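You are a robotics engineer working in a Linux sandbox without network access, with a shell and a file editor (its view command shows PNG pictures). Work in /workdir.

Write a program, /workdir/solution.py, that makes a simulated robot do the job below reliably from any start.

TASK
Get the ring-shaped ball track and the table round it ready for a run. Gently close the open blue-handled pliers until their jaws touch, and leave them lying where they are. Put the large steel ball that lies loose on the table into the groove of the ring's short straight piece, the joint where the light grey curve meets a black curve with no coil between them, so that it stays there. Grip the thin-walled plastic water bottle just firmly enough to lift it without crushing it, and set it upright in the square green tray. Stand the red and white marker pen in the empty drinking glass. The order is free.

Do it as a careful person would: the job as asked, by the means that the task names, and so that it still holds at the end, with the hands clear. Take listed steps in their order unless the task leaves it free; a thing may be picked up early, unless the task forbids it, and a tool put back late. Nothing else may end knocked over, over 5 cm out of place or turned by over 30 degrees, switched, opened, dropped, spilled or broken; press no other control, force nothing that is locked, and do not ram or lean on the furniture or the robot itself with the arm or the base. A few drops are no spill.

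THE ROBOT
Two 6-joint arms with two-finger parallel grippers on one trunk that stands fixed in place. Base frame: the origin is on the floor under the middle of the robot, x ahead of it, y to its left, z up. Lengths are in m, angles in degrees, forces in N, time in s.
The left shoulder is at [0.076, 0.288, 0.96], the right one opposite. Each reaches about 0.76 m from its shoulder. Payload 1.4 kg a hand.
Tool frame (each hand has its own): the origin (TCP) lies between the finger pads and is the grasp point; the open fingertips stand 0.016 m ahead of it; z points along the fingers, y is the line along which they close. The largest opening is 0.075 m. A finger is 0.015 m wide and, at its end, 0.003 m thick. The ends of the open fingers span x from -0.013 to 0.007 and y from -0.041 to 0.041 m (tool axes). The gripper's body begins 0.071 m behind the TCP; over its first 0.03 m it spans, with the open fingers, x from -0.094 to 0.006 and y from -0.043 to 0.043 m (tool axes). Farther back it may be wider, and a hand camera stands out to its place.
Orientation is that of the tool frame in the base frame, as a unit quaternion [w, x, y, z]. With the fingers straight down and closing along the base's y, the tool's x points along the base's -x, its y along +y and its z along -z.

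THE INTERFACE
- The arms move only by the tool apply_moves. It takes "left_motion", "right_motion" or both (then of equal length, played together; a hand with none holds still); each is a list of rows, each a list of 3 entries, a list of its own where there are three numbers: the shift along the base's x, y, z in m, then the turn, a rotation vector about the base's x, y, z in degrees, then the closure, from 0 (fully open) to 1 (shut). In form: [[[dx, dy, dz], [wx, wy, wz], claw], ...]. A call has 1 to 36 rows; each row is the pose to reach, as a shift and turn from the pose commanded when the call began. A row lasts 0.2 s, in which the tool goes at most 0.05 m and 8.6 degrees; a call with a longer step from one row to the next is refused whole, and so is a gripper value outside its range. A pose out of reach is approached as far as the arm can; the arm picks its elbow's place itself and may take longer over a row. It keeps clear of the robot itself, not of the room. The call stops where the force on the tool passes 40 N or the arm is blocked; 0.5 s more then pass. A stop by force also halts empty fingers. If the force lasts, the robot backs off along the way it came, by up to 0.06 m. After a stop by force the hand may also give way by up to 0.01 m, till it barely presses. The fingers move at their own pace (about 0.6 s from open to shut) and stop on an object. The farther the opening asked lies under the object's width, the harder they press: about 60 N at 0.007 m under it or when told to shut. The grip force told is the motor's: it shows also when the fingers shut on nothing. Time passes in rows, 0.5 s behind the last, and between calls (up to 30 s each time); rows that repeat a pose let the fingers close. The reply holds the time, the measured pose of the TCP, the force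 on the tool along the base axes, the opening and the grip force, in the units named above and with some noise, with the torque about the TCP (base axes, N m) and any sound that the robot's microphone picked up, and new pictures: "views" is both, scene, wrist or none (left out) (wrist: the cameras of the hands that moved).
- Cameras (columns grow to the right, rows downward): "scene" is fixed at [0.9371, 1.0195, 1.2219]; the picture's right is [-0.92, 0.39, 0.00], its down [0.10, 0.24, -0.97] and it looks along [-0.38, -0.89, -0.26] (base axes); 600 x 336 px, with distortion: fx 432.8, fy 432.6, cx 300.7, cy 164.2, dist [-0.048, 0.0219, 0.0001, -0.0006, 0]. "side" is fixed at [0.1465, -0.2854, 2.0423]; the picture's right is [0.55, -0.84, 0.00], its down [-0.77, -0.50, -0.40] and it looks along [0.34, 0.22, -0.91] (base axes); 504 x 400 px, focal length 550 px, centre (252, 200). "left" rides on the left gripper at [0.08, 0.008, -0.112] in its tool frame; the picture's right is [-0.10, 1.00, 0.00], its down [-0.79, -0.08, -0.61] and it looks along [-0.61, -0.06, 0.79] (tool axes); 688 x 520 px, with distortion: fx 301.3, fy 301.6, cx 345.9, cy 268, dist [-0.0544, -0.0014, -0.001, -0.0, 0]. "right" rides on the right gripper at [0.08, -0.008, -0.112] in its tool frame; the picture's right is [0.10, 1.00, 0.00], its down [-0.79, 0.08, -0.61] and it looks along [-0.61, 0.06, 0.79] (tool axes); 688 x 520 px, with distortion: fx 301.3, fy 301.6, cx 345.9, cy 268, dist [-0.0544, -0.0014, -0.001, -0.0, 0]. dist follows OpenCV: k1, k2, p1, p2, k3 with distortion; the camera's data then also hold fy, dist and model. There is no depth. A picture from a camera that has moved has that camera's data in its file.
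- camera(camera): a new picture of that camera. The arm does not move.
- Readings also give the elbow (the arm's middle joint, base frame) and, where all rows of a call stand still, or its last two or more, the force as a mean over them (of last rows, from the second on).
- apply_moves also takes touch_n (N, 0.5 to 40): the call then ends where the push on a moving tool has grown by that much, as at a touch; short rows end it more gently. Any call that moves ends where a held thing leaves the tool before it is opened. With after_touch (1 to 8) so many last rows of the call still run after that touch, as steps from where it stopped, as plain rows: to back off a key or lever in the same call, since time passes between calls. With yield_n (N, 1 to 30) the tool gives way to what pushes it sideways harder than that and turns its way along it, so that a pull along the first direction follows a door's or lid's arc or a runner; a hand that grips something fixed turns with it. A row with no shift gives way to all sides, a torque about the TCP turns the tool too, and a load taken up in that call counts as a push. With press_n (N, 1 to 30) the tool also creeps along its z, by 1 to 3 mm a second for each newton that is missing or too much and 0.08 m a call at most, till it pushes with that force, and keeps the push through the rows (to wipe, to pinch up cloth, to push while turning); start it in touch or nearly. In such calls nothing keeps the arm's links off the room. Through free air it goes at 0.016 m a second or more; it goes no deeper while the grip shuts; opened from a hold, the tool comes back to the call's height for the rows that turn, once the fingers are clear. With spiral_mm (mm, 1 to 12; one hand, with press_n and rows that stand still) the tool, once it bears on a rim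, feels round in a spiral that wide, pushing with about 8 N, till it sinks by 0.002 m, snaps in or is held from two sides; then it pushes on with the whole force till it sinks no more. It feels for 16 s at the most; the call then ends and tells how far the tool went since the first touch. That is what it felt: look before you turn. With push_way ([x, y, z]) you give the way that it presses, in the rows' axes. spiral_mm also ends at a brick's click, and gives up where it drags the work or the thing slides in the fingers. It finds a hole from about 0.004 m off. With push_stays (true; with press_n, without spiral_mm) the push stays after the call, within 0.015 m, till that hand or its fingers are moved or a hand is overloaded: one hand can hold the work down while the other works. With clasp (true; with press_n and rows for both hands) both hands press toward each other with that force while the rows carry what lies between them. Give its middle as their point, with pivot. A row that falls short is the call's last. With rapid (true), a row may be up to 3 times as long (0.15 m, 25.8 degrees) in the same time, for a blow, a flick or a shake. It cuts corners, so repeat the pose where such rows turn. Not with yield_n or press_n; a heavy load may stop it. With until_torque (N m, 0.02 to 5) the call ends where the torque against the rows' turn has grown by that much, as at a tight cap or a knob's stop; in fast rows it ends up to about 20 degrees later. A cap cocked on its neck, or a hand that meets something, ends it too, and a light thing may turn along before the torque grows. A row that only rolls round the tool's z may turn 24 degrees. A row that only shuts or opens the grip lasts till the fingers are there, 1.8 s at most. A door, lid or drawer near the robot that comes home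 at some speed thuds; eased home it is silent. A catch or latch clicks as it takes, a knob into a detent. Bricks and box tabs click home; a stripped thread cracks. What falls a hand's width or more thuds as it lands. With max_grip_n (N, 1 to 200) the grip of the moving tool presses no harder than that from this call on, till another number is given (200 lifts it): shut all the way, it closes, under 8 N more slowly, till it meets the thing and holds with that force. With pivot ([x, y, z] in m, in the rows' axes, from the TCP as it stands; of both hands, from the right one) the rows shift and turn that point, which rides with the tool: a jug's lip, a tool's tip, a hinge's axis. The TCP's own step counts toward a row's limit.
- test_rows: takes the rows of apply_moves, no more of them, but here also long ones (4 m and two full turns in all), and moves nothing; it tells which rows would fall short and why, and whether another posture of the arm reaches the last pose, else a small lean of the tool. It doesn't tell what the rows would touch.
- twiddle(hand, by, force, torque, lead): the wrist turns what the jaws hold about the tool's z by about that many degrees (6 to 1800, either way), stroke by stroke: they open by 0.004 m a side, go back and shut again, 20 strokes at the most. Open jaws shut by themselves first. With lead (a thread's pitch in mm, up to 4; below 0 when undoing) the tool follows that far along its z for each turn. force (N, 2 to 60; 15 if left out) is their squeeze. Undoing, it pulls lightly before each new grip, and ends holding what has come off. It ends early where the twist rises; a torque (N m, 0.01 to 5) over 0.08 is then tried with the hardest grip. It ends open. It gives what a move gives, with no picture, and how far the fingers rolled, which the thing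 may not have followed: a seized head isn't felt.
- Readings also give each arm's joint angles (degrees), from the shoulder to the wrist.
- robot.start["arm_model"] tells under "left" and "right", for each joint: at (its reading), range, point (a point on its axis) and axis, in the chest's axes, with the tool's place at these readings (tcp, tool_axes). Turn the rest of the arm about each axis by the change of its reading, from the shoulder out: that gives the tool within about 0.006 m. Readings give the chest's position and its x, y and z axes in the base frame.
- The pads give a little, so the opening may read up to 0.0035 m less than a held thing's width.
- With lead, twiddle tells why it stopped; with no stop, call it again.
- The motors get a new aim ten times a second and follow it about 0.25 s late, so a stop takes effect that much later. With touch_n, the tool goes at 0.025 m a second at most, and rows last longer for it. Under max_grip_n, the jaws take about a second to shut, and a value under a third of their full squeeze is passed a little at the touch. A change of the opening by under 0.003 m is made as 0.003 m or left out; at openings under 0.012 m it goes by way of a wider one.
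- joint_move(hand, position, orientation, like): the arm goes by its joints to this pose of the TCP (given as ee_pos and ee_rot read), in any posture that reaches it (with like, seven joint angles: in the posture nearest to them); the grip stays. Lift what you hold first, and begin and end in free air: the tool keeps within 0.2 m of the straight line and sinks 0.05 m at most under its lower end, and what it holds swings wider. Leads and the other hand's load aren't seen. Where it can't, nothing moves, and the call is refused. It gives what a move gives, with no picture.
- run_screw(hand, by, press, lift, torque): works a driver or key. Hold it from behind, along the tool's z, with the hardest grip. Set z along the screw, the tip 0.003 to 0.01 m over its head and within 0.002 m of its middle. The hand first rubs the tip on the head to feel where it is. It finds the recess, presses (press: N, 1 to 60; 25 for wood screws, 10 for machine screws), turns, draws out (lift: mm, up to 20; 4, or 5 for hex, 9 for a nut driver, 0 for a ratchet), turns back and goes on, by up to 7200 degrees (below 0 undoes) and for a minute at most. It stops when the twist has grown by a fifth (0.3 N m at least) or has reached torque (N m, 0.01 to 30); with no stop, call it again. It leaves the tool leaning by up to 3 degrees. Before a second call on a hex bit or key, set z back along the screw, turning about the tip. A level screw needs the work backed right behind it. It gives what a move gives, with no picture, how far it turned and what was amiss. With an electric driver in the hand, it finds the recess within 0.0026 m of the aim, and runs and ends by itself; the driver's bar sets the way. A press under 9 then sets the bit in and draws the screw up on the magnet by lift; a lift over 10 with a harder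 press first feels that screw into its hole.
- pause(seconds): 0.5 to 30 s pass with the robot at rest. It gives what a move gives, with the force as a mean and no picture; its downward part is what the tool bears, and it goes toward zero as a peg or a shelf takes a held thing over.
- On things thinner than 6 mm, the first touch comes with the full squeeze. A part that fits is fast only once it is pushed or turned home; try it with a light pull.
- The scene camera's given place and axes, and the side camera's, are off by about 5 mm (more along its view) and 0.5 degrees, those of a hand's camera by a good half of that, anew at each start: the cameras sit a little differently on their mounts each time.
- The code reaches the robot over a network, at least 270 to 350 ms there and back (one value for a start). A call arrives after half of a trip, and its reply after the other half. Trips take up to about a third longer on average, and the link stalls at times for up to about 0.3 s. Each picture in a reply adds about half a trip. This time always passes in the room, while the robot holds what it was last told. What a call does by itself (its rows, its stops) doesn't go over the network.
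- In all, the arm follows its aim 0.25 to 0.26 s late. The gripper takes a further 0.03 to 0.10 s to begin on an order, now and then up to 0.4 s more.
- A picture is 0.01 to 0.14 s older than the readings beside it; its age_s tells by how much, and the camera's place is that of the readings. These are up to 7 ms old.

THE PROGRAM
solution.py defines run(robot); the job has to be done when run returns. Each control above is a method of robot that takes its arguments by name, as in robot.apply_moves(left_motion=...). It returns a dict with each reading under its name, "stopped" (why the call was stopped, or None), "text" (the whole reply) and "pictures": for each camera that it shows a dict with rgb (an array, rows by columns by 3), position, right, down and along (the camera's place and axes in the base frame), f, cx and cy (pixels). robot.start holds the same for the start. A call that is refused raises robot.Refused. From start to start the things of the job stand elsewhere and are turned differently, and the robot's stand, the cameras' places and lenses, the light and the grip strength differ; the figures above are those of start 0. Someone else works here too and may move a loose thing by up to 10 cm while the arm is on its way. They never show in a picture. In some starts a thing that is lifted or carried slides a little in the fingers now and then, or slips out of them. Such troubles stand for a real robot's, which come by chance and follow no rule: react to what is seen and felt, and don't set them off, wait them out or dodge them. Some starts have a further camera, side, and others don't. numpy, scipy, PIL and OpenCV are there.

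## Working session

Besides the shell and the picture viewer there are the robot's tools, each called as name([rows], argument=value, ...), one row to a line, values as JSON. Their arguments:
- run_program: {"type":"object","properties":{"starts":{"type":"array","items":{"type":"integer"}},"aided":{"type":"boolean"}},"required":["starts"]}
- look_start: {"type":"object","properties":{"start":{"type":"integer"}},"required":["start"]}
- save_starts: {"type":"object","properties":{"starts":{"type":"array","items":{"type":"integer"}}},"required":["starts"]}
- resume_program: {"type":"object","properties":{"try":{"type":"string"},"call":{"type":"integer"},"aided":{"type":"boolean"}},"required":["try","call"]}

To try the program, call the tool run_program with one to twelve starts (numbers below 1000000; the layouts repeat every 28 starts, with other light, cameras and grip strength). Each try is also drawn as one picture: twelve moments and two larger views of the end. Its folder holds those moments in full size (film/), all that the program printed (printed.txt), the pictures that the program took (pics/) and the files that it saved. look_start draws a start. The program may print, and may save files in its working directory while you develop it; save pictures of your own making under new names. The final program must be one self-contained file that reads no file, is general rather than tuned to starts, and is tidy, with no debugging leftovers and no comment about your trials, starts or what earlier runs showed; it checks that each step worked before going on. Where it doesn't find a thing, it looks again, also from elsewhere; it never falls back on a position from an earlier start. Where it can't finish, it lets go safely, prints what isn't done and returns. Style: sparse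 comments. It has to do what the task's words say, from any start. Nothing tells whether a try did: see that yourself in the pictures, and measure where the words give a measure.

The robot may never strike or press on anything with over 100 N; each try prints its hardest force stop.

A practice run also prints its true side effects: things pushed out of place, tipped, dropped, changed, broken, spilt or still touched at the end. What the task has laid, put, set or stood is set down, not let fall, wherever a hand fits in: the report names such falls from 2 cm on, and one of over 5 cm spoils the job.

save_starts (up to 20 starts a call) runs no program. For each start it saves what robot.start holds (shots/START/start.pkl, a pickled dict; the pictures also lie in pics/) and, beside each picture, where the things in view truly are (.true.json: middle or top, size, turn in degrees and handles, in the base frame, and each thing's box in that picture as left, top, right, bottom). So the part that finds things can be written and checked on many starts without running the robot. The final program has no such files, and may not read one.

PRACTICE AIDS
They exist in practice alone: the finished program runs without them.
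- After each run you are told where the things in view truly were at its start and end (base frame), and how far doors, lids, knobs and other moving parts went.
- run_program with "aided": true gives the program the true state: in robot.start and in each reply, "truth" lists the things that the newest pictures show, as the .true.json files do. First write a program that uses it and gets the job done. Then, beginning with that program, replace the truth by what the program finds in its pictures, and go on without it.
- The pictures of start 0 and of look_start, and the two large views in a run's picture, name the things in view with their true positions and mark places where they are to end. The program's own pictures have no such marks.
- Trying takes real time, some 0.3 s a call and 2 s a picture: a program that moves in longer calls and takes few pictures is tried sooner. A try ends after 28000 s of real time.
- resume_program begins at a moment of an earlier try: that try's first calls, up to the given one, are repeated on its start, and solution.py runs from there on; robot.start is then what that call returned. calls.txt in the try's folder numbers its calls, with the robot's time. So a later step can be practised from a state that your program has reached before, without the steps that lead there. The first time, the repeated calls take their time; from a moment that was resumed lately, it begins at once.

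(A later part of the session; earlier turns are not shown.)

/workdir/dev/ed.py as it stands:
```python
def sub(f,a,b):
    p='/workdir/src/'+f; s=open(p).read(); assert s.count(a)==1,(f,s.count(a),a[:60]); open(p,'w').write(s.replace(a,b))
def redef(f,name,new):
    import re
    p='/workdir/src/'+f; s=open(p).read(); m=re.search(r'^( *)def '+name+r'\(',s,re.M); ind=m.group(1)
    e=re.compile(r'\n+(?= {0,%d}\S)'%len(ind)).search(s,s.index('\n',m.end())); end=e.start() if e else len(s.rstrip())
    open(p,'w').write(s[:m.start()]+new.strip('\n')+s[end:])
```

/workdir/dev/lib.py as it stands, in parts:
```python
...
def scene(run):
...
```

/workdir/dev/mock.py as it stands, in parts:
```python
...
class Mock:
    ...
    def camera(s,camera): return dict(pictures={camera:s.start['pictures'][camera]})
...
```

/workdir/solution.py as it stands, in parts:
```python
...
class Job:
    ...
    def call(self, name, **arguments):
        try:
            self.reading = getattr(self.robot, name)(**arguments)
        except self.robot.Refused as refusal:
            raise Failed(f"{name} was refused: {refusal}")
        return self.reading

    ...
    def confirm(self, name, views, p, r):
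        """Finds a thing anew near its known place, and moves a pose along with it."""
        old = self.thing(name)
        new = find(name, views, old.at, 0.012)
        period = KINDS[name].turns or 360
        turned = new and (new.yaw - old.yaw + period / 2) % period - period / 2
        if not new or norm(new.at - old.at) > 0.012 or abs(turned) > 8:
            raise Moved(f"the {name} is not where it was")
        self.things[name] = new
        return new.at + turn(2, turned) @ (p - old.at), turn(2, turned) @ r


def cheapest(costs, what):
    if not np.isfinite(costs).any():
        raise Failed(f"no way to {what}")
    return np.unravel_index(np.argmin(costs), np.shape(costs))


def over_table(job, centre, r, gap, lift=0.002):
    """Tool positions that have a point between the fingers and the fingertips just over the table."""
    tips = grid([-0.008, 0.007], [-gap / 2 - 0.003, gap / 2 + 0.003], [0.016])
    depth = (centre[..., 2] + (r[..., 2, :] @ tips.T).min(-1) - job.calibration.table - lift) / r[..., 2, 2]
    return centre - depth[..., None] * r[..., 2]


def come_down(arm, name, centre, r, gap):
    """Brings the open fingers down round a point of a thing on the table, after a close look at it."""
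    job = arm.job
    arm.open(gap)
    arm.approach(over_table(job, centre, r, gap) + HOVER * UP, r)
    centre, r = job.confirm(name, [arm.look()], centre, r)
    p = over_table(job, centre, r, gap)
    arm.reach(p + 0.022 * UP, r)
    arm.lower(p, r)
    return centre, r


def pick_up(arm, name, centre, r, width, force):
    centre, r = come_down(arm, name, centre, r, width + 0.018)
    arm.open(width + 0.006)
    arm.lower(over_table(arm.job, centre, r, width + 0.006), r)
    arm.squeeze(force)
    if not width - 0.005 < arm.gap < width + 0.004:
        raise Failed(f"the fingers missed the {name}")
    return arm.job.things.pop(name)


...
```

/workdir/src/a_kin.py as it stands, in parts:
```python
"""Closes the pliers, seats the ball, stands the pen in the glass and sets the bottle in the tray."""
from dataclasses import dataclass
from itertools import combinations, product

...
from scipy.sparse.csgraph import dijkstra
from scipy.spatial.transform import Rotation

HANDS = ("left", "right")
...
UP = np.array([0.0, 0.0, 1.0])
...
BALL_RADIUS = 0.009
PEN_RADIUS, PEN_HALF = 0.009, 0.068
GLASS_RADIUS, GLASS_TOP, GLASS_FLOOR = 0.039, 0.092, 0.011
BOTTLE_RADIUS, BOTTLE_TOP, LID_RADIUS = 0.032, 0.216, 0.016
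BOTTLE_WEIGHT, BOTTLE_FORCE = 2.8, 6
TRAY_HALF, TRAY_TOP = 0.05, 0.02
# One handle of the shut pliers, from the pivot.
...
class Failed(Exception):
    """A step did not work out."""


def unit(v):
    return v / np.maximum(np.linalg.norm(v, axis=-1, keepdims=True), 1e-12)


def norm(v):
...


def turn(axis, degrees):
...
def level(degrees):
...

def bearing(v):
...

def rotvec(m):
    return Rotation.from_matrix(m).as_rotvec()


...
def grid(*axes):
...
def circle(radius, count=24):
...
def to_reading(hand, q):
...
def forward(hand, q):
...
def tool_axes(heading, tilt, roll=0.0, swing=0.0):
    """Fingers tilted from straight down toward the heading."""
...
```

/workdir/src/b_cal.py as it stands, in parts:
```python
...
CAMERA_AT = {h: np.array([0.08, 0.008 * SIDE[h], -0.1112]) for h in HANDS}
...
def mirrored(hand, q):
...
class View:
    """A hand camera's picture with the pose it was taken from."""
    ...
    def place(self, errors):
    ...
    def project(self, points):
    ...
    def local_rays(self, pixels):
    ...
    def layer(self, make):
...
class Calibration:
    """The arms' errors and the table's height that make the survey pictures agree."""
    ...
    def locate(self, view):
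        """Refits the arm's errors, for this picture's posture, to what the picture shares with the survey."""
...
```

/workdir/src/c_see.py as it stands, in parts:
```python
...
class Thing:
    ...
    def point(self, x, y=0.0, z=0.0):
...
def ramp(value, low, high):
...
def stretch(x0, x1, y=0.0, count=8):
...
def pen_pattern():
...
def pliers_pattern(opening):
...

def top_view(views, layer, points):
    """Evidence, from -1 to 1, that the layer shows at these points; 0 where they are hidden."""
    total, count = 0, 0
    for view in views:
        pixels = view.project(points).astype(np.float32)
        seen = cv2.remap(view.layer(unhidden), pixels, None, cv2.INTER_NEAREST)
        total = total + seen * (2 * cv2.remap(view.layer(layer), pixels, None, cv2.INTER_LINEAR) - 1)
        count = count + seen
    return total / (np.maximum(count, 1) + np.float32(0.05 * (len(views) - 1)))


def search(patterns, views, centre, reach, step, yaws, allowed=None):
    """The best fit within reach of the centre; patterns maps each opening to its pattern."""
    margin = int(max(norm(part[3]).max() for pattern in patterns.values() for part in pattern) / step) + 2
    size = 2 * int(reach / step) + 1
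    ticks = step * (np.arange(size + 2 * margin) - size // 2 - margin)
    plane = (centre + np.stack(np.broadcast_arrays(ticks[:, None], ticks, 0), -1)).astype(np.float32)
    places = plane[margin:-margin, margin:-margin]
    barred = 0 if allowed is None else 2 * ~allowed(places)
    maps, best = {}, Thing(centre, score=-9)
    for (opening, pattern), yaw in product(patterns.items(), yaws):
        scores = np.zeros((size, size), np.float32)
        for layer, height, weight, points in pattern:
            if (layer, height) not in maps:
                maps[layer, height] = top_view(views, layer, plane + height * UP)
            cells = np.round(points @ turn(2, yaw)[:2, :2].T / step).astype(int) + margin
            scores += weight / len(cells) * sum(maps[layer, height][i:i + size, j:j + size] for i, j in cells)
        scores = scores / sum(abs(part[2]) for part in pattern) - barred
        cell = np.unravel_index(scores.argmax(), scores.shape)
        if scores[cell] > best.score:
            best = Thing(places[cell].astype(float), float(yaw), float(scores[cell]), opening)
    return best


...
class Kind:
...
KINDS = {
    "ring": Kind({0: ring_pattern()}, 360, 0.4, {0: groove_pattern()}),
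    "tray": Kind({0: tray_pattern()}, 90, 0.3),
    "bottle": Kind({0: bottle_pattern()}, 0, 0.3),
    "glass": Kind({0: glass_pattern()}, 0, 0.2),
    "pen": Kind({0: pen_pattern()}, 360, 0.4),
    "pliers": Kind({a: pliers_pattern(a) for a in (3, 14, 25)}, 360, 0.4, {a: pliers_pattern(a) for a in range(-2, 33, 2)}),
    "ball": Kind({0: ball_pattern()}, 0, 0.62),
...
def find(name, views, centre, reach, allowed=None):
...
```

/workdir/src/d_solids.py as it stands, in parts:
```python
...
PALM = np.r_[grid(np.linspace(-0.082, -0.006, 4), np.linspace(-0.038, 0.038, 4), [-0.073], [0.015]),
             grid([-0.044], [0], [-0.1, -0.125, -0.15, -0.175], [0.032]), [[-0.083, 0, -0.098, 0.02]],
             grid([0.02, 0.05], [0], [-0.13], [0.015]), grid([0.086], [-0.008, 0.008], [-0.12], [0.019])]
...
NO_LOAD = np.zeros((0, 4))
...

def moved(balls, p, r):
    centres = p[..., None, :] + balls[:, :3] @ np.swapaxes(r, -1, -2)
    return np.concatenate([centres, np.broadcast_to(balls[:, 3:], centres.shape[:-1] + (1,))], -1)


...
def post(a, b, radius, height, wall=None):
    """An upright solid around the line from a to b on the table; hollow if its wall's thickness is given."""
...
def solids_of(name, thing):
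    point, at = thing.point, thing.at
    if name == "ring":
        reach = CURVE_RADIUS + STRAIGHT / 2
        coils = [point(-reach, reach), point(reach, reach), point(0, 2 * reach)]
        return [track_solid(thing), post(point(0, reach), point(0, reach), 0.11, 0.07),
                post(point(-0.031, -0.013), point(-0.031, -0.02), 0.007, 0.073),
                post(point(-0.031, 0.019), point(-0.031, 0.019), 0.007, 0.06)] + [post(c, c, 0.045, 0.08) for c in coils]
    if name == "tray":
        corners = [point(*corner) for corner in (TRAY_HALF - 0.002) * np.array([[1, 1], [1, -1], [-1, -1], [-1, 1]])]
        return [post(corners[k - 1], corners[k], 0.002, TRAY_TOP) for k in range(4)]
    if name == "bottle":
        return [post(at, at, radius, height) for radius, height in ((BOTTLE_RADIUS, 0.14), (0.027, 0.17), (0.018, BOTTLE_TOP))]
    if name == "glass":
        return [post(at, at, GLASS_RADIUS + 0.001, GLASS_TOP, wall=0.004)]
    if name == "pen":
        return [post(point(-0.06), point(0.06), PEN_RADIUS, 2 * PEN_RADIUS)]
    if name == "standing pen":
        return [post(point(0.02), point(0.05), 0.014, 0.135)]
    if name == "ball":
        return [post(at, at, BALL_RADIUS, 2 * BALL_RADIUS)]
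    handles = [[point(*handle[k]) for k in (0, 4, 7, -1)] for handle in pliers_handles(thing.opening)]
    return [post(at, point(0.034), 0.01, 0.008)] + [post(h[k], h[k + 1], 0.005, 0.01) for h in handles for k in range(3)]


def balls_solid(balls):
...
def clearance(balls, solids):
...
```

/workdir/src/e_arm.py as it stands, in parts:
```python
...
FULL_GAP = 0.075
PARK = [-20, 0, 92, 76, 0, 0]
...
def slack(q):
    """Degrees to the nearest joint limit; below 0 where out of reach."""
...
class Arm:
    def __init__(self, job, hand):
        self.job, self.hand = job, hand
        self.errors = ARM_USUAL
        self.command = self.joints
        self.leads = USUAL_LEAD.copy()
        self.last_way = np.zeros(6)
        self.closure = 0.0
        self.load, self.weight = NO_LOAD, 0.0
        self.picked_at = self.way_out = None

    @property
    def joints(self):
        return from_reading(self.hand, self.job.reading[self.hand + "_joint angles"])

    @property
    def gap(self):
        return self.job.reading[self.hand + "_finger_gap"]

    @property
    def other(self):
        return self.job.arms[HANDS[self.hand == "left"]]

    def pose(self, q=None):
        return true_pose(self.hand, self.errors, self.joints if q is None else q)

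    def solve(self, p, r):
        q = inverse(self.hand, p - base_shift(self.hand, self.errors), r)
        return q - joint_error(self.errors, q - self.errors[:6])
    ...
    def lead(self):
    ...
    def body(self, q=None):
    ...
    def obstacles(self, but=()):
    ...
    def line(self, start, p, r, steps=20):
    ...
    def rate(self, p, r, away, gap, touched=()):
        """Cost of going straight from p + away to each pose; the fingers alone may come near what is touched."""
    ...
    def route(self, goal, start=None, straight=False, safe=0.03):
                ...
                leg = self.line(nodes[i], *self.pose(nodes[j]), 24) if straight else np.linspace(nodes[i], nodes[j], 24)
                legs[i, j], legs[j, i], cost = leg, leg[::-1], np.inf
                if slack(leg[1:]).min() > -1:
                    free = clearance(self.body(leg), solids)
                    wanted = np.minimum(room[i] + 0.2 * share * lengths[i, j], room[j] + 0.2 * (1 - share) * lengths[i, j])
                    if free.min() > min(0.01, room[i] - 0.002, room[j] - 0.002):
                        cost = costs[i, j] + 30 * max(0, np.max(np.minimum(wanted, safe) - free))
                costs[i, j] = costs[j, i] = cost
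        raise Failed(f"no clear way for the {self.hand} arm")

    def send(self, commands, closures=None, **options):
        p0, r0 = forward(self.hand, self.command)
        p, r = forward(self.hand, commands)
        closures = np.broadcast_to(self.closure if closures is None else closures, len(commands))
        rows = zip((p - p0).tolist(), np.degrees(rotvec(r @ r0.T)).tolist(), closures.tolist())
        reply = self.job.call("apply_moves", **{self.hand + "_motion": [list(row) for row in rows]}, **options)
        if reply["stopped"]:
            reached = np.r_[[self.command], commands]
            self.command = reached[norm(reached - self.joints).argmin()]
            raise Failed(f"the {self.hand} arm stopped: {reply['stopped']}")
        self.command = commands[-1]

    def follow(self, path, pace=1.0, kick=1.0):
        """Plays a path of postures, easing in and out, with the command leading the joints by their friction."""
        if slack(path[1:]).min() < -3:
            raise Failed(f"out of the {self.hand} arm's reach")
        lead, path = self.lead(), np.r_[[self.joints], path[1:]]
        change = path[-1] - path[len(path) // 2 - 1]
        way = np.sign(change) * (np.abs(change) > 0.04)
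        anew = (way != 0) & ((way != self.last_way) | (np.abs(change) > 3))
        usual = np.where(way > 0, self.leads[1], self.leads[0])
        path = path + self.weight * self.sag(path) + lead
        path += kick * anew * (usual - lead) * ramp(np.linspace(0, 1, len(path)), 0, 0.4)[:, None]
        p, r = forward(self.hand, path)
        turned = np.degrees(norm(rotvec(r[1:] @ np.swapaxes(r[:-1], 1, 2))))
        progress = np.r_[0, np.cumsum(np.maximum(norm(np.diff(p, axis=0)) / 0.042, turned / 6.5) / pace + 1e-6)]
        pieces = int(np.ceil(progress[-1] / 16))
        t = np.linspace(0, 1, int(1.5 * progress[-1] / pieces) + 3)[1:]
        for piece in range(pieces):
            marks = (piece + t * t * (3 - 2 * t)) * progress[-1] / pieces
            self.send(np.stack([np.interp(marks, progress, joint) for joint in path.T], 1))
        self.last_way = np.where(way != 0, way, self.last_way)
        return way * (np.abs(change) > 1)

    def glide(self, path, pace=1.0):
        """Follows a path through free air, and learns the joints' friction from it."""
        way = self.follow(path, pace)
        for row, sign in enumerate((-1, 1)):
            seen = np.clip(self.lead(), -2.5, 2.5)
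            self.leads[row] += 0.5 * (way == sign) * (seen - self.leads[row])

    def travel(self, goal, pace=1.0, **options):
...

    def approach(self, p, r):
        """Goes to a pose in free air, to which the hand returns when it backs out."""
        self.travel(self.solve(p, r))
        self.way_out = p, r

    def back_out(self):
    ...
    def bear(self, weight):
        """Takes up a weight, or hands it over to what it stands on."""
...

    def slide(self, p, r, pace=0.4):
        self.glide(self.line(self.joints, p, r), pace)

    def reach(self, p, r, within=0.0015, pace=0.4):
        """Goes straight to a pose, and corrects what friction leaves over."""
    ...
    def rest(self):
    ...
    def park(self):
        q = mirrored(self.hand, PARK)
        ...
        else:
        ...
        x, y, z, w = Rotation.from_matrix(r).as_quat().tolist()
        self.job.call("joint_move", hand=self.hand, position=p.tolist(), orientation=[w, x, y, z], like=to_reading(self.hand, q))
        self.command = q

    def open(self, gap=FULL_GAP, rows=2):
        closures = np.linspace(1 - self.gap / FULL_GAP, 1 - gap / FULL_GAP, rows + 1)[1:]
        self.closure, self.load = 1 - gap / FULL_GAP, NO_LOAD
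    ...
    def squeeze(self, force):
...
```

View /tmp/m.png

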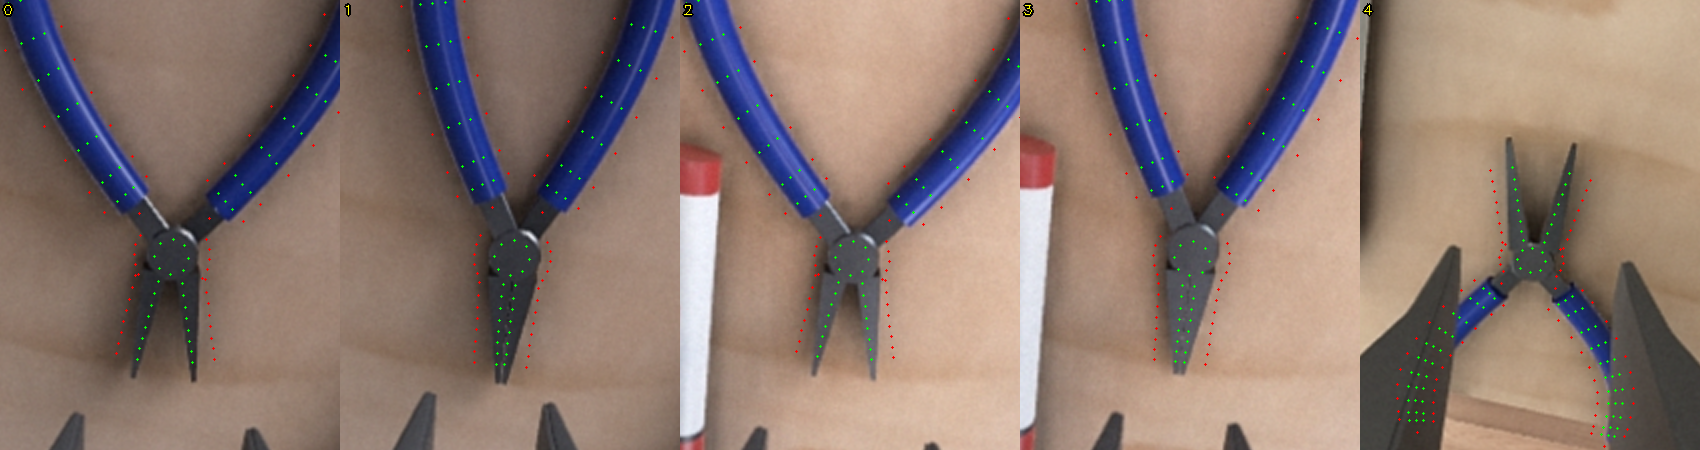

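```bash
cd /workdir; cp -r src /tmp/src_old; python3 - <<'E'
exec(open('dev/ed.py').read())
sub('a_kin.py','from dataclasses import dataclass\n','from collections import Counter\nfrom contextlib import suppress\nfrom dataclasses import dataclass\n')
sub('a_kin.py','from scipy.spatial.transform','from scipy.spatial import Delaunay\nfrom scipy.spatial.transform')
sub('a_kin.py','BOTTLE_RADIUS, BOTTLE_TOP, LID_RADIUS = 0.032, 0.216, 0.016\nBOTTLE_WEIGHT, BOTTLE_FORCE = 2.8, 6\n','BOTTLE_RADIUS, BOTTLE_TOP, LID_RADIUS, LID_HEIGHT = 0.032, 0.216, 0.014, 0.206\n')
sub('a_kin.py','''    """A step did not work out."""
''','''    """A step did not work out."""


class NoWay(Failed):
    """No clear way was found for a step."""
''')
sub('a_kin.py','''def rotvec(m):''','''def inverted(m):
    return np.swapaxes(m, -1, -2)


def rotvec(m):''')
# ---- seeing
redef('c_see.py','top_view','''
def evidence(views, layer, points):
    """From -1 to 1, whether the layer shows at points given for each view; 0 where they are hidden."""
    total, count = 0, 0
    for view, own in zip(views, points):
        pixels = view.project(own).astype(np.float32)
        seen = cv2.remap(view.layer(unhidden), pixels, None, cv2.INTER_NEAREST)
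        total = total + seen * (2 * cv2.remap(view.layer(layer), pixels, None, cv2.INTER_LINEAR) - 1)
        count = count + seen
    return total / (np.maximum(count, 1) + np.float32(0.05 * (len(views) - 1)))
''')
sub('c_see.py','top_view(views, layer, plane + height * UP)','evidence(views, layer, [plane + height * UP] * len(views))')
redef('c_see.py','spot','''
def lid_ray(view, lid, within):
    """The ray to the bottle's lid, if it shows near the given place."""
    scale = view.focal[0] / norm(lid - view.at)
    _, _, stats, middles = cv2.connectedComponentsWithStats((view.layer(yellow) > 0.5).astype(np.uint8))
    lid_sized = np.abs(np.log(stats[:, 4] / (np.pi * (LID_RADIUS * scale) ** 2))) < 1
    misses = np.where(lid_sized, norm(middles - view.project(lid)), np.inf)
    return view.axes @ view.local_rays(middles[misses.argmin()])[0] if misses.min() < within * scale else None


def pen_scores(views, middles, axes):
    """How well pens with these middles and axes, either way round, fit the red in the pictures."""
    middles, axes = np.r_[middles, middles][:, None], np.r_[axes, -axes][:, None]
    sides = [unit(np.cross(axes, middles - view.at)) for view in views]
    parts = [part[2:] for part in pen_pattern() if part[0] is red]
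    scores = sum(weight * evidence(views, red, [middles + on[:, :1] * axes + on[:, 1:] * side for side in sides]).mean(1)
                 for weight, on in parts)
    return scores.reshape(2, -1).max(0) / sum(abs(weight) for weight, _ in parts)


def find_standing_pen(views, glass):
    disc = grid(np.linspace(-0.03, 0.03, 11), np.linspace(-0.03, 0.03, 11), [0])
    disc = disc[norm(disc) < 0.031]
    feet = np.repeat(disc, len(disc), 0) + glass.point(0, 0, GLASS_FLOOR + 0.004)
    axes = unit(np.tile(disc, (len(disc), 1)) + glass.point(0, 0, GLASS_TOP) - feet)
    scores = pen_scores(views, feet + PEN_HALF * axes, axes)
    return Thing(glass.at, bearing(axes[scores.argmax()]), scores.max()) if scores.max() > 0.3 else None


def find_seated_ball(views, ring):
    """The ball is a bright break in the dark band of the straight piece's groove."""
    places = ring.at + grid(np.linspace(-0.018, 0.018, 19), (-0.002, 0, 0.002, 0.004), [0.06]) @ turn(2, ring.yaw).T
    probes = places[:, None] + np.outer([-0.017, -0.014, -0.003, 0.003, 0.014, 0.017], level(ring.yaw))
    before, middle, behind = evidence(views, black, [probes] * len(views)).reshape(-1, 3, 2).mean(2).T
    scores = (np.minimum(before, behind) - middle) / 2
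    return Thing(places[scores.argmax()] - BALL_RADIUS * UP, 0, scores.max()) if scores.max() > 0.65 else None


def tray_in_place(view, tray):
    """Whether green shows along the tray's edges wherever they are in sight."""
    edges = [stretch(-0.045, 0.045, 0.045, 10) @ turn(2, tray.yaw + a)[:2, :2] for a in (0, 90, 180, 270)]
    points = np.array([tray.at + np.c_[edge, np.full(10, z)] for edge in edges for z in (0.004, TRAY_TOP - 0.003)])
    seen = evidence([view], green, [points])
    return np.sum(seen < -0.6) < 0.2 * np.sum(seen != 0)
''')
sub('c_see.py','"pen": Kind({0: pen_pattern()}, 360, 0.4)','"pen": Kind({0: pen_pattern()}, 360, 0.45)')
sub('c_see.py','360, 0.4, {a: pliers_pattern(a) for a in range(-2, 33, 2)}','360, 0.3, {a: pliers_pattern(a) for a in range(-2, 33, 2)}')
# ---- solids
s=open('src/d_solids.py').read()
a=s.index('NO_LOAD'); b=s.index('\n\ndef moved')
s=s[:a]+'''LOADS = {
    None: np.zeros((0, 4)),
    "ball": np.array([[0, 0, BALL_RADIUS, BALL_RADIUS]]),
    "pen": grid(np.linspace(PEN_RADIUS - PEN_HALF, PEN_HALF - PEN_RADIUS, 11), [0], [PEN_RADIUS], [PEN_RADIUS]),
    "bottle": np.r_[np.c_[circle(0.026, 10), np.full((10, 2), 0.006)], grid([0], [0], np.arange(0.033, 0.13, 0.024), [0.033]),
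                    [[0, 0, 0.16, 0.025], [0, 0, 0.198, 0.02]]],
}
'''+s[b:]
s=s.replace('np.swapaxes(r, -1, -2)','inverted(r)').replace('if name == "ball":','if name in ("ball", "seated ball"):')
open('src/d_solids.py','w').write(s)
# ---- arm
f='e_arm.py'
sub(f,'''        self.load, self.weight = NO_LOAD, 0.0
        self.picked_at = self.way_out = None
''','''        self.holding, self.weight, self.held_gap = None, 0.0, 0.0
        self.held = np.zeros(3), np.eye(3)
        self.picked = self.way_out = None
''')
sub(f,'''    @property
    def other(self):''','''    @property
    def grip(self):
        return self.job.reading[self.hand + "_grip_force"]

    @property
    def load(self):
        return moved(LOADS[self.holding], *self.held)

    @property
    def other(self):''')
sub(f,'raise Failed(f"no clear way for the {self.hand} arm")','raise NoWay(f"no clear way for the {self.hand} arm")')
redef(f,'send','''
    def send(self, commands, closures=None, **options):
        p0, r0 = forward(self.hand, self.command)
        p, r = forward(self.hand, commands)
        closures = np.broadcast_to(self.closure if closures is None else closures, len(commands))
        rows = zip((p - p0).tolist(), np.degrees(rotvec(r @ r0.T)).tolist(), closures.tolist())
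        stopped = self.job.call("apply_moves", **{self.hand + "_motion": [list(row) for row in rows]}, **options)["stopped"]
        self.command = self.joints if stopped else commands[-1]
        if self.holding and (self.gap < self.held_gap - 0.005 or "left the tool" in str(stopped)):
            name, (p, r) = self.holding, self.pose()
            self.unload()
            self.job.slips[name] += 1
            self.way_out = p - 0.07 * r[:, 2], r
            raise Failed(f"the {name} slipped out")
        if stopped:
            raise Failed(f"the {self.hand} arm stopped: {stopped}")
''')
sub(f,'np.swapaxes(r[:-1], 1, 2)','inverted(r[:-1])')
redef(f,'glide','''
    def glide(self, path, pace=1.0):
        """Follows a path through free air; an empty hand learns the joints' friction from it."""
        way = self.follow(path, pace) * (self.holding is None)
        for row, sign in enumerate((-1, 1)):
            self.leads[row] += 0.5 * (way == sign) * (np.clip(self.lead(), -2.5, 2.5) - self.leads[row])
''')
redef(f,'approach','''
    def approach(self, p, r, **options):
        """Goes to a pose in free air, to which the hand returns when it backs out."""
        self.way_out = None
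        self.travel(self.solve(p, r), **options)
        self.way_out = p, r
''')
redef(f,'hold','''
    def hold(self, name):
        """Notes how a thing that the fingers have closed on, and so centred, sits in the hand."""
        self.holding, self.held_gap, self.picked = name, self.gap, self.job.things.pop(name)
        p, r = self.pose()
        self.held = r.T @ (self.picked.at - p), r.T @ turn(2, self.picked.yaw)
        self.held[0][1] -= self.load[:, 1].mean()

    def carried(self):
        p, r = self.pose()
        return p + r @ self.held[0], r @ self.held[1]

    def placing(self, at, axes):
        """Tool poses that give the held thing these poses."""
        r = axes @ self.held[1].T
        return at - r @ self.held[0], r

    def unload(self):
        if self.holding:
            at, axes = self.carried()
            self.job.things[self.holding] = Thing(np.r_[at[:2], self.job.calibration.table], bearing(axes[:, 0]))
        self.holding, self.weight = None, 0.0
''')
redef(f,'slide','''
    def slide(self, p, r, pace=0.4):
        self.follow(self.line(self.joints, p, r), pace)
''')
redef(f,'lower','''
    def lower(self, p, r, within=0.0012, tries=4):
        """Comes down to a pose at which something may touch, without forcing it."""
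        for n in range(tries):
            self.follow(self.line(self.joints, p, r, 8), 0.15, kick=1.0 if n == 0 else 0.5)
            self.rest()
            if self.pose()[0][2] - p[2] < within:
                break
''')
sub(f,'''like=to_reading(self.hand, q))
        self.command = q
''','''like=to_reading(self.hand, q))
        self.command = q
        if self.closure:
            self.open()
''')
redef(f,'open','''
    def open(self, gap=FULL_GAP, rows=2, **options):
        if self.weight:
            self.bear(0)
        self.unload()
        self.closure = max(0.0, 1 - gap / FULL_GAP)
        closures = np.linspace(1 - self.gap / FULL_GAP, self.closure, rows + 1)[1:]
        self.send(np.tile(self.command, (rows, 1)), np.clip(closures, 0, 1), **options)
''')
redef(f,'look','''
    def look(self, at_load=False):
        """A picture; unless it is meant to show what the other hand holds, that counts as hiding the scene."""
        self.rest()
        picture = self.job.robot.camera(camera=self.hand)["pictures"][self.hand]
        other = self.other.body()
        view = View(self.hand, picture, self.job.reading, other[:len(other) - at_load * len(self.other.load)])
        if self.job.calibration:
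            self.job.calibration.locate(view)
            self.errors = view.errors
        return view
''')
redef(f,'look_at','''
    def aim(self, points, unlike=(), clear_of=()):
        """Takes the camera to where it sees all the points, from a side unlike that of the given views."""
        points = np.array(points)
        target = points.mean(0)
        heading, tilt, roll, distance = grid(range(0, 360, 20), range(5, 70, 12), range(0, 360, 30), (0.25, 0.32, 0.42, 0.55)).T
        r = tool_axes(heading, tilt, roll)
        eyes = target - distance[:, None] * (r @ unit(np.array([-0.27, 0, 1])))
        q = self.solve(eyes - r @ CAMERA_AT[self.hand], r)
        q, eyes, r = (values[slack(q) > 5] for values in (q, eyes, r))
        seen = unit(points - eyes[:, None]) @ r
        off_picture = ramp(np.abs(seen[..., 0] + 0.26), 0.2, 0.32) + ramp(np.abs(seen[..., 1]), 0.45, 0.65)
        sights = eyes[:, None, None] + np.linspace(0, 0.8, 12)[:, None] * (points - eyes[:, None])[:, :, None]
        opaque = [balls_solid(self.other.body())] + self.job.solids(but=set(self.job.things) - {"bottle"} | {"table"})
        in_sight = np.min([solid(sights).min(-1) for solid in opaque], 0)
        cost = np.sum(3 * off_picture + 2 * ramp(in_sight, 0.04, 0), 1) + 2 * norm(eyes - target)
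        cost += 0.002 * np.abs(q - self.joints).max(-1)
        for view in unlike:
            cost += 2 * ramp(norm(unit(eyes - target) - unit(view.at - target)), 0.6, 0)
        solids = self.obstacles() + [balls_solid(balls.reshape(-1, 4)) for balls in clear_of]
        for k in np.argsort(cost):
            if clearance(self.body(q[k]), solids) > 0.04:
                return self.travel(q[k])
        raise NoWay(f"no viewpoint for the {self.hand} camera")
''')
E
cat > src/f_job.py <<'E'


# ---------------------------------------------------------------- the scene

OVERVIEW = [[48, 43, 49, 51, -33, 105], [21, 34, 56, 64, 23, -95]]
SURVEY = [[60, 5, 86, 81, -48, 86], OVERVIEW[0], [12, 22, 69, 47, 9, 107], [30, 0, 95, 65, 0, 0],
          [35, 30, 60, 75, 0, -45], OVERVIEW[1], [9, -10, 121, 11, 28, -107]]
TRUNK = post(np.array([0, -0.4, 0]), np.array([0, 0.4, 0]), 0.12, 0.88)
PLACED = {"pen": ("standing pen", "glass", find_standing_pen), "ball": ("seated ball", "ring", find_seated_ball)}


class Job:
    def __init__(self, robot):
        self.robot, self.reading = robot, robot.start
        self.calibration, self.things = None, {}
        self.on_table, self.slips = [], Counter()
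        self.arms = {hand: Arm(self, hand) for hand in HANDS}

    def call(self, name, **arguments):
        try:
            self.reading = getattr(self.robot, name)(**arguments)
        except self.robot.Refused as refusal:
            raise Failed(f"{name} was refused: {refusal}")
        return self.reading

    def thing(self, name):
        if name not in self.things:
            raise NoWay(f"no {name} in sight")
        return self.things[name]

    def solids(self, but=()):
        table = [] if "table" in but else [lambda points: points[..., 2] - self.calibration.table]
        return table + [TRUNK] + [solid for name, thing in self.things.items() if name not in but
                                  for solid in solids_of(name, thing)]

    def pictures_from(self, postures):
        views = []
        for arm in self.arms.values():
            arm.park()
        for arm in self.arms.values():
            for q in postures:
                arm.glide(np.linspace(arm.joints, mirrored(arm.hand, q), 24))
                views.append(arm.look())
            arm.glide(np.linspace(arm.joints, mirrored(arm.hand, PARK), 24))
        return views

    def calibrate(self):
        for _ in range(3):
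            self.calibration = None
            self.calibration = Calibration(self.pictures_from(SURVEY))
            if self.calibration.support > 400:
                break

    def look_round(self):
        """Finds all things anew, from further viewpoints if some are missing."""
        self.things = {}
        for postures in (OVERVIEW, SURVEY[2:5:2], SURVEY[::3]):
            views = self.pictures_from(postures)
            if all([self.look_for(name, views) for name in KINDS]):
                break

    def look_for(self, name, views):
        placed, holder, find_placed = PLACED.get(name, (name, None, None))
        if name in self.things or placed in self.things:
            return True
        if holder in self.things and (thing := find_placed(views, self.things[holder])):
            self.things[placed] = thing
            return True

        def free(points):
            return np.min([solid(points + 0.004 * UP) for solid in self.solids(but=["table"])], 0) > 0.005

        thing = find(name, views, np.array([0.6, 0, self.calibration.table]), 0.33, free if name == "ball" else None)
        if thing:
            self.things[name] = thing
            self.on_table.append(thing.at[:2])
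        return bool(thing)

    def confirm(self, name, view, p, r):
        """Finds a thing anew near its known place, and moves a pose along with it."""
        old = self.thing(name)
        new = find(name, [view], old.at, 0.012)
        turned = new and (new.yaw - old.yaw + 180) % 360 - 180
        if not new or norm(new.at - old.at) > 0.012 or abs(turned) > 8:
            raise Failed(f"no {name} at the known place")
        self.things[name] = new
        return new.at + turn(2, turned) @ (p - old.at), turn(2, turned) @ r

    def find_again(self, name, watcher):
        """Looks from two sides for a thing that someone has moved."""
        old, views = self.thing(name), []
        for _ in range(2):
            watcher.aim(old.at + np.c_[circle(0.12, 4), np.full(4, 0.04)], unlike=views)
            views.append(watcher.look())
        new = find(name, views, old.at, 0.13)
        if not new:
            raise Failed(f"lost sight of the {name}")
        self.things[name] = new


# ---------------------------------------------------------------- picking up and putting down

HOVER = 0.06
CARRY = 0.042
SPARE = 0.018


def cheapest(costs, what):
    if not np.isfinite(costs).any():
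        raise NoWay(f"no way to {what}")
    return np.unravel_index(np.argmin(costs), np.shape(costs))


def over_table(job, centre, r, gap):
    """Tool positions that have a point between the fingers and the fingertips just over the table."""
    tips = grid([-0.008, 0.007], [-gap / 2 - 0.003, gap / 2 + 0.003], [0.016])
    depth = (centre[..., 2] + (r[..., 2, :] @ tips.T).min(-1) - job.calibration.table - 0.002) / r[..., 2, 2]
    return centre - depth[..., None] * r[..., 2]


def rate_grips(arm, name, centre, r, width):
    return arm.rate(over_table(arm.job, centre, r, width + SPARE), r, HOVER * UP, width + SPARE, [name])


def come_down(arm, name, centre, r, width):
    """Brings the open fingers down round a point of a thing on the table, after a close look at it."""
    job, gap = arm.job, width + SPARE
    arm.open(gap)
    arm.approach(over_table(job, centre, r, gap) + HOVER * UP, r)
    centre, r = job.confirm(name, arm.look(), centre, r)
    p = over_table(job, centre, r, gap)
    arm.reach(p + 0.022 * UP, r)
    arm.lower(p, r)
    return centre, r


def pick_up(arm, name, centre, r, width):
    centre, r = come_down(arm, name, centre, r, width)
    arm.open(width + 0.006)
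    arm.lower(over_table(arm.job, centre, r, width + 0.006), r)
    arm.squeeze(25)
    if not width - 0.005 < arm.gap < width + 0.004:
        raise Failed(f"the fingers missed the {name}")
    # The thing lines up with the pads; its x is taken toward the camera's side.
    r = arm.pose()[1]
    arm.job.thing(name).yaw = bearing(np.cross(UP, r[:, 1]))
    arm.hold(name)
    arm.back_out()


def free_places(job, name, thing):
    """Places and turns at which a thing would lie free, among the places where things have been seen."""
    x, y, spin = grid(np.linspace(-0.24, 0.24, 17), np.linspace(-0.24, 0.24, 17), range(-180, 180, 15)).T
    at, yaw = thing.at + np.c_[x, y, 0 * x], thing.yaw + spin
    balls = moved(LOADS[name], at, turn(2, yaw))
    effort = 3 * np.hypot(x, y) + np.abs(spin) / 180
    among = Delaunay(job.on_table, qhull_options="QJ").find_simplex(balls[..., :2]).min(1) >= 0
    keep = np.flatnonzero(among | (effort < 0.01))
    room = clearance(balls[keep], job.solids(but=["table", name]))
    keep, room = keep[room > 0.005], room[room > 0.005]
    return at[keep], yaw[keep], effort[keep] + ramp(room, 0.025, 0.005)


def way_back(r):
    return -0.07 * unit(r[..., 2] * [1, 1, 0])


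def put_down(arm, at, yaw, cost):
    """Sets the held thing down at the best of these places."""
    bottle, gap = arm.holding == "bottle", min(arm.gap + 0.014, FULL_GAP)
    p, r = arm.placing(at, turn(2, yaw))
    k, = cheapest(cost + arm.rate(p, r, way_back(r) if bottle else HOVER * UP, gap), f"put the {arm.holding} down")
    p, r = p[k], r[k]
    if bottle:
        arm.approach(p + CARRY * UP, r, pace=0.35, straight=True, safe=0.015)
        arm.way_out = p + way_back(r), r
    else:
        arm.approach(p + HOVER * UP, r)
    arm.reach(p + 0.015 * UP, r, within=0.004, pace=0.2)
    arm.lower(p, r, within=0.002, tries=2)
    arm.open(gap, rows=4)
    arm.back_out()


def let_go(job):
    """Frees both hands after a mishap and takes them back."""
    for arm in job.arms.values():
        with suppress(Failed):
            if arm.holding:
                arm.back_out()
                put_down(arm, *free_places(job, arm.holding, arm.picked))
        with suppress(Failed):
            arm.open(arm.gap + 0.02, rows=4)
            arm.back_out()
    go_back(job)


def go_back(job):
    for arm in 2 * list(job.arms.values()):
        with suppress(NoWay):
            arm.errors = job.calibration.errors[arm.hand]
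            arm.travel(mirrored(arm.hand, PARK))
E
cat > src/g_tasks.py <<'E'


# ---------------------------------------------------------------- the pliers

def pliers_shut(job):
    return "pliers" in job.things and job.things["pliers"].opening <= 2


def close_pliers(job):
    """Pinches the jaws: squeezing the slanted handles would drive the pliers out of their place."""
    pliers, arms = job.thing("pliers"), list(job.arms.values())
    around, tilt = grid((0, 180), range(-30, 45, 5)).T
    r = tool_axes(pliers.yaw + around, tilt)
    centre, width = pliers.point(0.024, 0, 0.005), 0.02
    costs = [rate_grips(arm, "pliers", centre, r, width) + np.abs(tilt) / 30 + around / 360 for arm in arms]
    hand, k = cheapest(costs, "reach the pliers")
    arm = arms[hand]
    come_down(arm, "pliers", centre, r[k], width)
    arm.open(0.0125, rows=8, max_grip_n=7)
    for gap in np.linspace(0.0095, 0.0055, 5):
        arm.open(gap)
        arm.rest()
        if arm.grip > 3 and arm.gap < 0.0115:
            break
    arm.open(arm.gap + 0.016, rows=4)
    arm.back_out()


# ---------------------------------------------------------------- the ball

def ball_seated(job):
    return "seated ball" in job.things


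def seat_ball(job):
    ball, ring, arms = job.thing("ball"), job.thing("ring"), list(job.arms.values())
    width = 2 * BALL_RADIUS
    around, tilt, lean = grid((0, 180), range(-20, 50, 5), (15, 20, 25, 30)).T
    # The groove opens toward the inside of the ring, and the hand leans the same way.
    over_groove = turn(2, ring.yaw) @ turn(0, -lean) @ tool_axes(around, tilt)
    mouth = ring.point(0, 0.002, 0.069)
    release = [arm.rate(mouth - 0.009 * over_groove[..., 2], over_groove, 0.04 * UP, width + 0.008, ["ring"])
               + np.abs(tilt) / 40 + np.abs(lean - 25) / 20 for arm in arms]
    heading, tilt, roll = grid(range(-90, 91, 15), range(0, 50, 5), range(-90, 91, 15)).T
    r = tool_axes(heading, tilt, roll)
    centre = ball.point(0, 0, BALL_RADIUS)
    costs = [rate_grips(arm, "ball", centre, r, width) + tilt / 30 + 5 * np.abs(r[:, 2, 1]) + np.abs(roll) / 300 + cost.min()
             for arm, cost in zip(arms, release)]
    hand, k = cheapest(costs, "bring the ball to the groove")
    arm = arms[hand]
    pick_up(arm, "ball", centre, r[k], width)
    r = over_groove[release[hand].argmin()]
    p = mouth - r @ arm.load[0, :3]
    arm.approach(p + 0.04 * UP, r)
    arm.look()  # refits the arm's errors for this posture
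    arm.reach(p + 0.008 * UP, r)
    arm.lower(p, r)
    arm.open(width + 0.008, rows=4)
    arm.rest()
    arm.back_out()


# ---------------------------------------------------------------- the bottle

BOTTLE_WEIGHT = 2.8
BOTTLE_FORCE = 6


def bottle_in_tray(job):
    bottle, tray = job.things.get("bottle"), job.things.get("tray")
    return bool(bottle and tray) and np.abs((bottle.at - tray.at) @ turn(2, tray.yaw)).max() < 0.021


def rate_in_tray(arm, p, r):
    return np.maximum(*(arm.rate(p, r, away, FULL_GAP, ["bottle"]) for away in (way_back(r), CARRY * UP)))


def plan_bottle(job):
    """The arm, and its poses at the bottle and at the tray."""
    bottle, tray = job.thing("bottle"), job.thing("tray")
    heading, tilt, height, depth = grid(range(-90, 91, 5), (70, 75, 80), (0.1, 0.112), (-0.008, 0, 0.006)).T
    r = tool_axes(heading, tilt)
    p = bottle.at + height[:, None] * UP - depth[:, None] * r[..., 2]
    cost = 40 * (depth + 0.008) + (80 - tilt) / 20 + 20 * (height - 0.1)
    spin, plans = turn(2, np.arange(-90, 91, 5)), []
    for arm in job.arms.values():
        costs = arm.rate(p, r, way_back(r), FULL_GAP, ["bottle"]) + cost
        for k in np.argsort(costs)[:min(30, np.isfinite(costs).sum())]:
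            p1, r1 = tray.at + spin @ (p[k] - bottle.at), spin @ r[k]
            total = costs[k] + rate_in_tray(arm, p1, r1) + norm(r1[..., 2] - r[k][:, 2]) / 2
            plans.append((total.min(), arm, p[k], r[k], p1[total.argmin()], r1[total.argmin()]))
    k, = cheapest([plan[0] for plan in plans], "bring the bottle to the tray")
    return plans[k][1:]


def beside_lid(view, bottle):
    """How far the bottle stands beside its known place, across the line of sight."""
    lid = bottle.point(0, 0, LID_HEIGHT)
    ray = lid_ray(view, lid, 0.014)
    if ray is None:
        raise Failed("no bottle at the known place")
    across = unit(np.cross(ray, UP))
    return across * ((view.at - lid) @ across)


def bottle_slid(arm, view):
    """Tells by its lid whether the bottle has slid or tipped in the fingers, and notes how it sits now."""
    (at, axes), (p, r) = arm.carried(), arm.pose()
    lid = at + LID_HEIGHT * axes[:, 2]
    ray = lid_ray(view, lid, 0.06)
    if ray is None:
        return False
    across = np.eye(3) - np.outer(ray, ray)
    ways = across @ np.c_[axes[:, 2], np.cross(r[:, 1], axes[:, 2])]
    rise, ahead = np.linalg.solve(ways.T @ ways + 0.03 * np.eye(2), ways.T @ (view.at - lid))
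    if abs(rise) < 0.008 and abs(ahead) < 0.01:
        return False
    tipped = turn(1, np.degrees(ahead / norm(lid - p)))
    arm.held = tipped @ (arm.held[0] + rise * arm.held[1][:, 2]), tipped @ arm.held[1]
    return True


def grip_bottle(job):
    arm, p, r, p1, r1 = plan_bottle(job)
    bottle, tray, watcher = job.thing("bottle"), job.thing("tray"), arm.other
    arm.approach(p + way_back(r), r)
    way = arm.line(arm.solve(p + CARRY * UP, r), p1 + CARRY * UP, r1, 5)
    swept = arm.balls(way[slack(way) > 0], np.r_[PALM, moved(LOADS["bottle"], r.T @ (bottle.at - p), r.T)])
    watcher.aim([bottle.point(0, 0, BOTTLE_TOP + CARRY), tray.point(0, 0, BOTTLE_TOP + CARRY), tray.at], clear_of=[swept])
    aside = beside_lid(arm.look(), bottle)
    bottle.at, p = bottle.at + aside, p + aside
    for share in (0.65, 0.3, 0):
        beside_lid(watcher.look(), bottle)
        arm.reach(p + share * way_back(r), r, within=0.002, pace=0.2)
    arm.squeeze(BOTTLE_FORCE)
    if not 2 * BOTTLE_RADIUS - 0.01 < arm.gap < 2 * BOTTLE_RADIUS + 0.004:
        raise Failed("the fingers missed the bottle")
    if job.slips["bottle"]:
        arm.squeeze(BOTTLE_FORCE + 2 * min(job.slips["bottle"], 3))
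    arm.hold("bottle")
    arm.way_out = None
    arm.bear(BOTTLE_WEIGHT)
    return arm


def move_bottle(job):
    arm = grip_bottle(job)
    watcher = arm.other
    for _ in range(5):
        at, axes = arm.carried()
        p, r = arm.pose()
        arm.reach(p + (job.calibration.table + CARRY - at[2]) * UP, r, within=0.004, pace=0.2)
        if bottle_slid(arm, watcher.look()):
            continue
        tray = job.thing("tray")
        p, r = arm.placing(tray.point(0, 0, 0.002), turn(2, np.arange(-180, 180, 5)))
        k, = cheapest(rate_in_tray(arm, p, r) + norm(r[..., 2] - arm.pose()[1][:, 2]) / 2, "reach the tray")
        p, r = p[k], r[k]
        arm.travel(arm.solve(p + CARRY * UP, r), pace=0.35, straight=True, safe=0.015)
        view = watcher.look()
        if bottle_slid(arm, view):
            continue
        if not tray_in_place(view, tray):
            job.find_again("tray", watcher)
            continue
        arm.reach(p + 0.028 * UP, r, within=0.003, pace=0.2)
        arm.lower(p, r, within=0.004, tries=2)
        arm.bear(0)
        arm.rest()
        if arm.pose()[0][2] - p[2] < 0.01:
            arm.open(rows=4)
            arm.rest()
            return arm.slide(arm.pose()[0] + way_back(r), r, 0.3)
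        arm.bear(BOTTLE_WEIGHT)
    raise Failed("the bottle does not come to stand in the tray")


# ---------------------------------------------------------------- the pen

PEN_WIDTH = 2 * PEN_RADIUS
PEN_FOOT = np.array([PEN_HALF, 0, PEN_RADIUS])


def pen_standing(job):
    return "standing pen" in job.things


def pen_grips(at, yaw, reach, pitch, lean):
    """The point to grip and the tool's axes, so far from the end that yaw points to."""
    centre = at + PEN_RADIUS * UP + np.asarray(PEN_HALF - reach)[..., None] * level(yaw)
    return centre, turn(2, yaw) @ turn(0, lean) @ tool_axes(180, pitch)


def in_glass(arm, foot, axes):
    """The best tool pose, its way out and its cost, for standing the pen on its foot (in the tool frame)."""
    heading, ahead, aside = grid(range(-90, 91, 10), (-10, 0, 8, 15, 22), (-12, 0, 12)).T
    standing = turn(2, heading) @ turn(1, ahead) @ turn(0, aside)
    along, r = standing[..., 2], standing @ turn(2, 180) @ turn(1, 90) @ axes.T
    p = arm.job.thing("glass").point(0, 0, GLASS_FLOOR) - 0.04 * along * [1, 1, 0] - r @ foot
    away = 0.115 * unit(along + UP)
    costs = arm.rate(p, r, away, 0.04) + np.abs(ahead - 10) / 20 + np.abs(aside) / 15
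    return (values[costs.argmin()] for values in (p, r, away, costs))


def rate_pen(arm, at, yaw, reach, pitch, lean=0):
    """Cost of taking the pen with each of these grips and standing it in the glass."""
    onward = np.zeros(len(yaw))
    for hold in np.unique(np.c_[reach, pitch], axis=0):
        axes = tool_axes(180, hold[1]).T
        *_, onward[(reach == hold[0]) & (pitch == hold[1])] = in_glass(arm, 0.01 * UP + hold[0] * axes[:, 0], axes)
    cost = rate_grips(arm, "pen", *pen_grips(at, yaw, reach, pitch, lean), PEN_WIDTH)
    return cost + onward + np.abs(pitch) / 40 + np.abs(lean) / 12 + 10 * (reach - 0.095)


def turn_pen(job, least):
    """Lays the pen down where it is easier to take by its end; False if no place makes it cost less than least."""
    pen, arms = job.thing("pen"), list(job.arms.values())
    at, yaw, effort = free_places(job, "pen", pen)
    reach, pitch = np.full(len(yaw), 0.108), np.zeros(len(yaw))
    later = np.min([rate_pen(arm, at, yaw + end, reach, pitch + more) for arm in arms for end in (0, 180) for more in (0, 15)], 0)
    good = later < least
    at, yaw, later = at[good], yaw[good], later[good] + effort[good] / 2
    end, reach, pitch, lean = grid((0, 180), (0.05, 0.068, 0.086), range(-45, 46, 15), range(-45, 46, 15)).T
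    centre, r = pen_grips(pen.at, pen.yaw + end, reach, pitch, lean)
    costs = np.array([rate_grips(arm, "pen", centre, r, PEN_WIDTH) + np.abs(pitch) / 40 + np.abs(lean) / 20
                      + 20 * np.abs(reach - PEN_HALF) for arm in arms])
    for hand, k in np.argwhere(costs <= min(np.sort(costs, None)[8], 99))[np.argsort(costs[costs <= min(np.sort(costs, None)[8], 99)])]:
        there = pen_grips(at, yaw + end[k], reach[k], pitch[k], lean[k])
        if np.isfinite(rate_grips(arms[hand], "pen", *there, PEN_WIDTH)).any():
            pick_up(arms[hand], "pen", centre[k], r[k], PEN_WIDTH)
            put_down(arms[hand], at, yaw + end[k], later)
            return True
    return False


def pen_slid(arm, views):
    """Tells whether the pen has slid or turned in the fingers, and notes how it sits now."""
    along, deeper, angle = grid(np.linspace(-0.012, 0.027, 14), np.linspace(-0.006, 0.006, 5), range(-45, 46, 3)).T
    at, axes = arm.held
    spin = turn(1, angle)
    new_at = np.einsum("nij,nj->ni", spin, at + along[:, None] * axes[:, 0]) + deeper[:, None] * UP
    new_axes = spin @ axes
    strayed = norm(new_at + new_axes @ PEN_FOOT - at - axes @ PEN_FOOT)
    p, r = arm.pose()
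    scores = pen_scores(views, p + (new_at + PEN_RADIUS * new_axes[..., 2]) @ r.T, new_axes[..., 0] @ r.T) - 2 * strayed
    k = scores.argmax()
    if scores[k] < 0.3 or strayed[k] < 0.007:
        return False
    arm.held = new_at[k], new_axes[k]
    return True


def stand_pen(job):
    pen, arms = job.thing("pen"), list(job.arms.values())
    end, reach, pitch, lean = grid((0, 180), (0.095, 0.108, 0.12), range(-30, 41, 10), range(-20, 21, 10)).T
    costs = np.array([rate_pen(arm, pen.at, pen.yaw + end, reach, pitch, lean) for arm in arms])
    if costs.min() > 3.5 and turn_pen(job, min(costs.min() - 1.5, 3.5)):
        return
    hand, k = cheapest(costs, "bring the pen to the glass")
    arm, watcher = arms[hand], arms[hand].other
    pick_up(arm, "pen", *pen_grips(pen.at, pen.yaw + end[k], reach[k], pitch[k], lean[k]), PEN_WIDTH)
    for _ in range(4):
        glass = job.thing("glass")
        p, r, away, cost = in_glass(arm, arm.held[0] + arm.held[1] @ PEN_FOOT, arm.held[1])
        cheapest([cost], "reach the glass")
        arm.approach(p + away, r)
        watcher.aim([glass.point(0, 0, 0.04), glass.point(0, 0, 0.22)], clear_of=[arm.body(arm.solve(p, r))])
        view = watcher.look(at_load=True)
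        if pen_slid(arm, [view, arm.look()]):
            continue
        try:
            p, r = job.confirm("glass", view, p, r)
            break
        except Failed:
            job.find_again("glass", watcher)
    else:
        raise Failed("the pen does not come over the glass")
    arm.reach(p + 0.8 * away, r, within=0.003)
    arm.slide(p + 0.1 * away, r, 0.3)
    arm.lower(p, r, within=0.002, tries=3)
    if not find_standing_pen([watcher.look(at_load=True)], job.thing("glass")):
        raise Failed("the pen is not in the glass")
    arm.open(0.045, rows=5)
    arm.rest()
    arm.back_out()
    job.look_for("pen", [watcher.look()])


# ---------------------------------------------------------------- the job

STEPS = {
    "close the pliers": (pliers_shut, close_pliers),
    "put the ball in the groove": (ball_seated, seat_ball),
    "set the bottle in the tray": (bottle_in_tray, move_bottle),
    "stand the pen in the glass": (pen_standing, stand_pen),
}
MOST_TRIES = 6


def undone(job):
    return [step for step, (done, _) in STEPS.items() if not done(job)]


def run(robot):
    job, tries = Job(robot), Counter()
    try:
        job.calibrate()
        job.look_round()
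        while steps := [step for step in undone(job) if tries[step] < MOST_TRIES]:
            # A step that does not work waits for the others, which may clear its way.
            step = min(steps, key=lambda step: tries[step] // 2)
            tries[step] += 1
            try:
                STEPS[step][1](job)
                go_back(job)
            except Failed as failure:
                print(f"{step}: {failure}")
                tries[step] += isinstance(failure, NoWay)
                let_go(job)
            job.look_round()
    except Failed as failure:
        print(f"giving up: {failure}")
    print("not done: " + ", ".join(undone(job)) if undone(job) else "all done")
E
```

```text
(no output)
```

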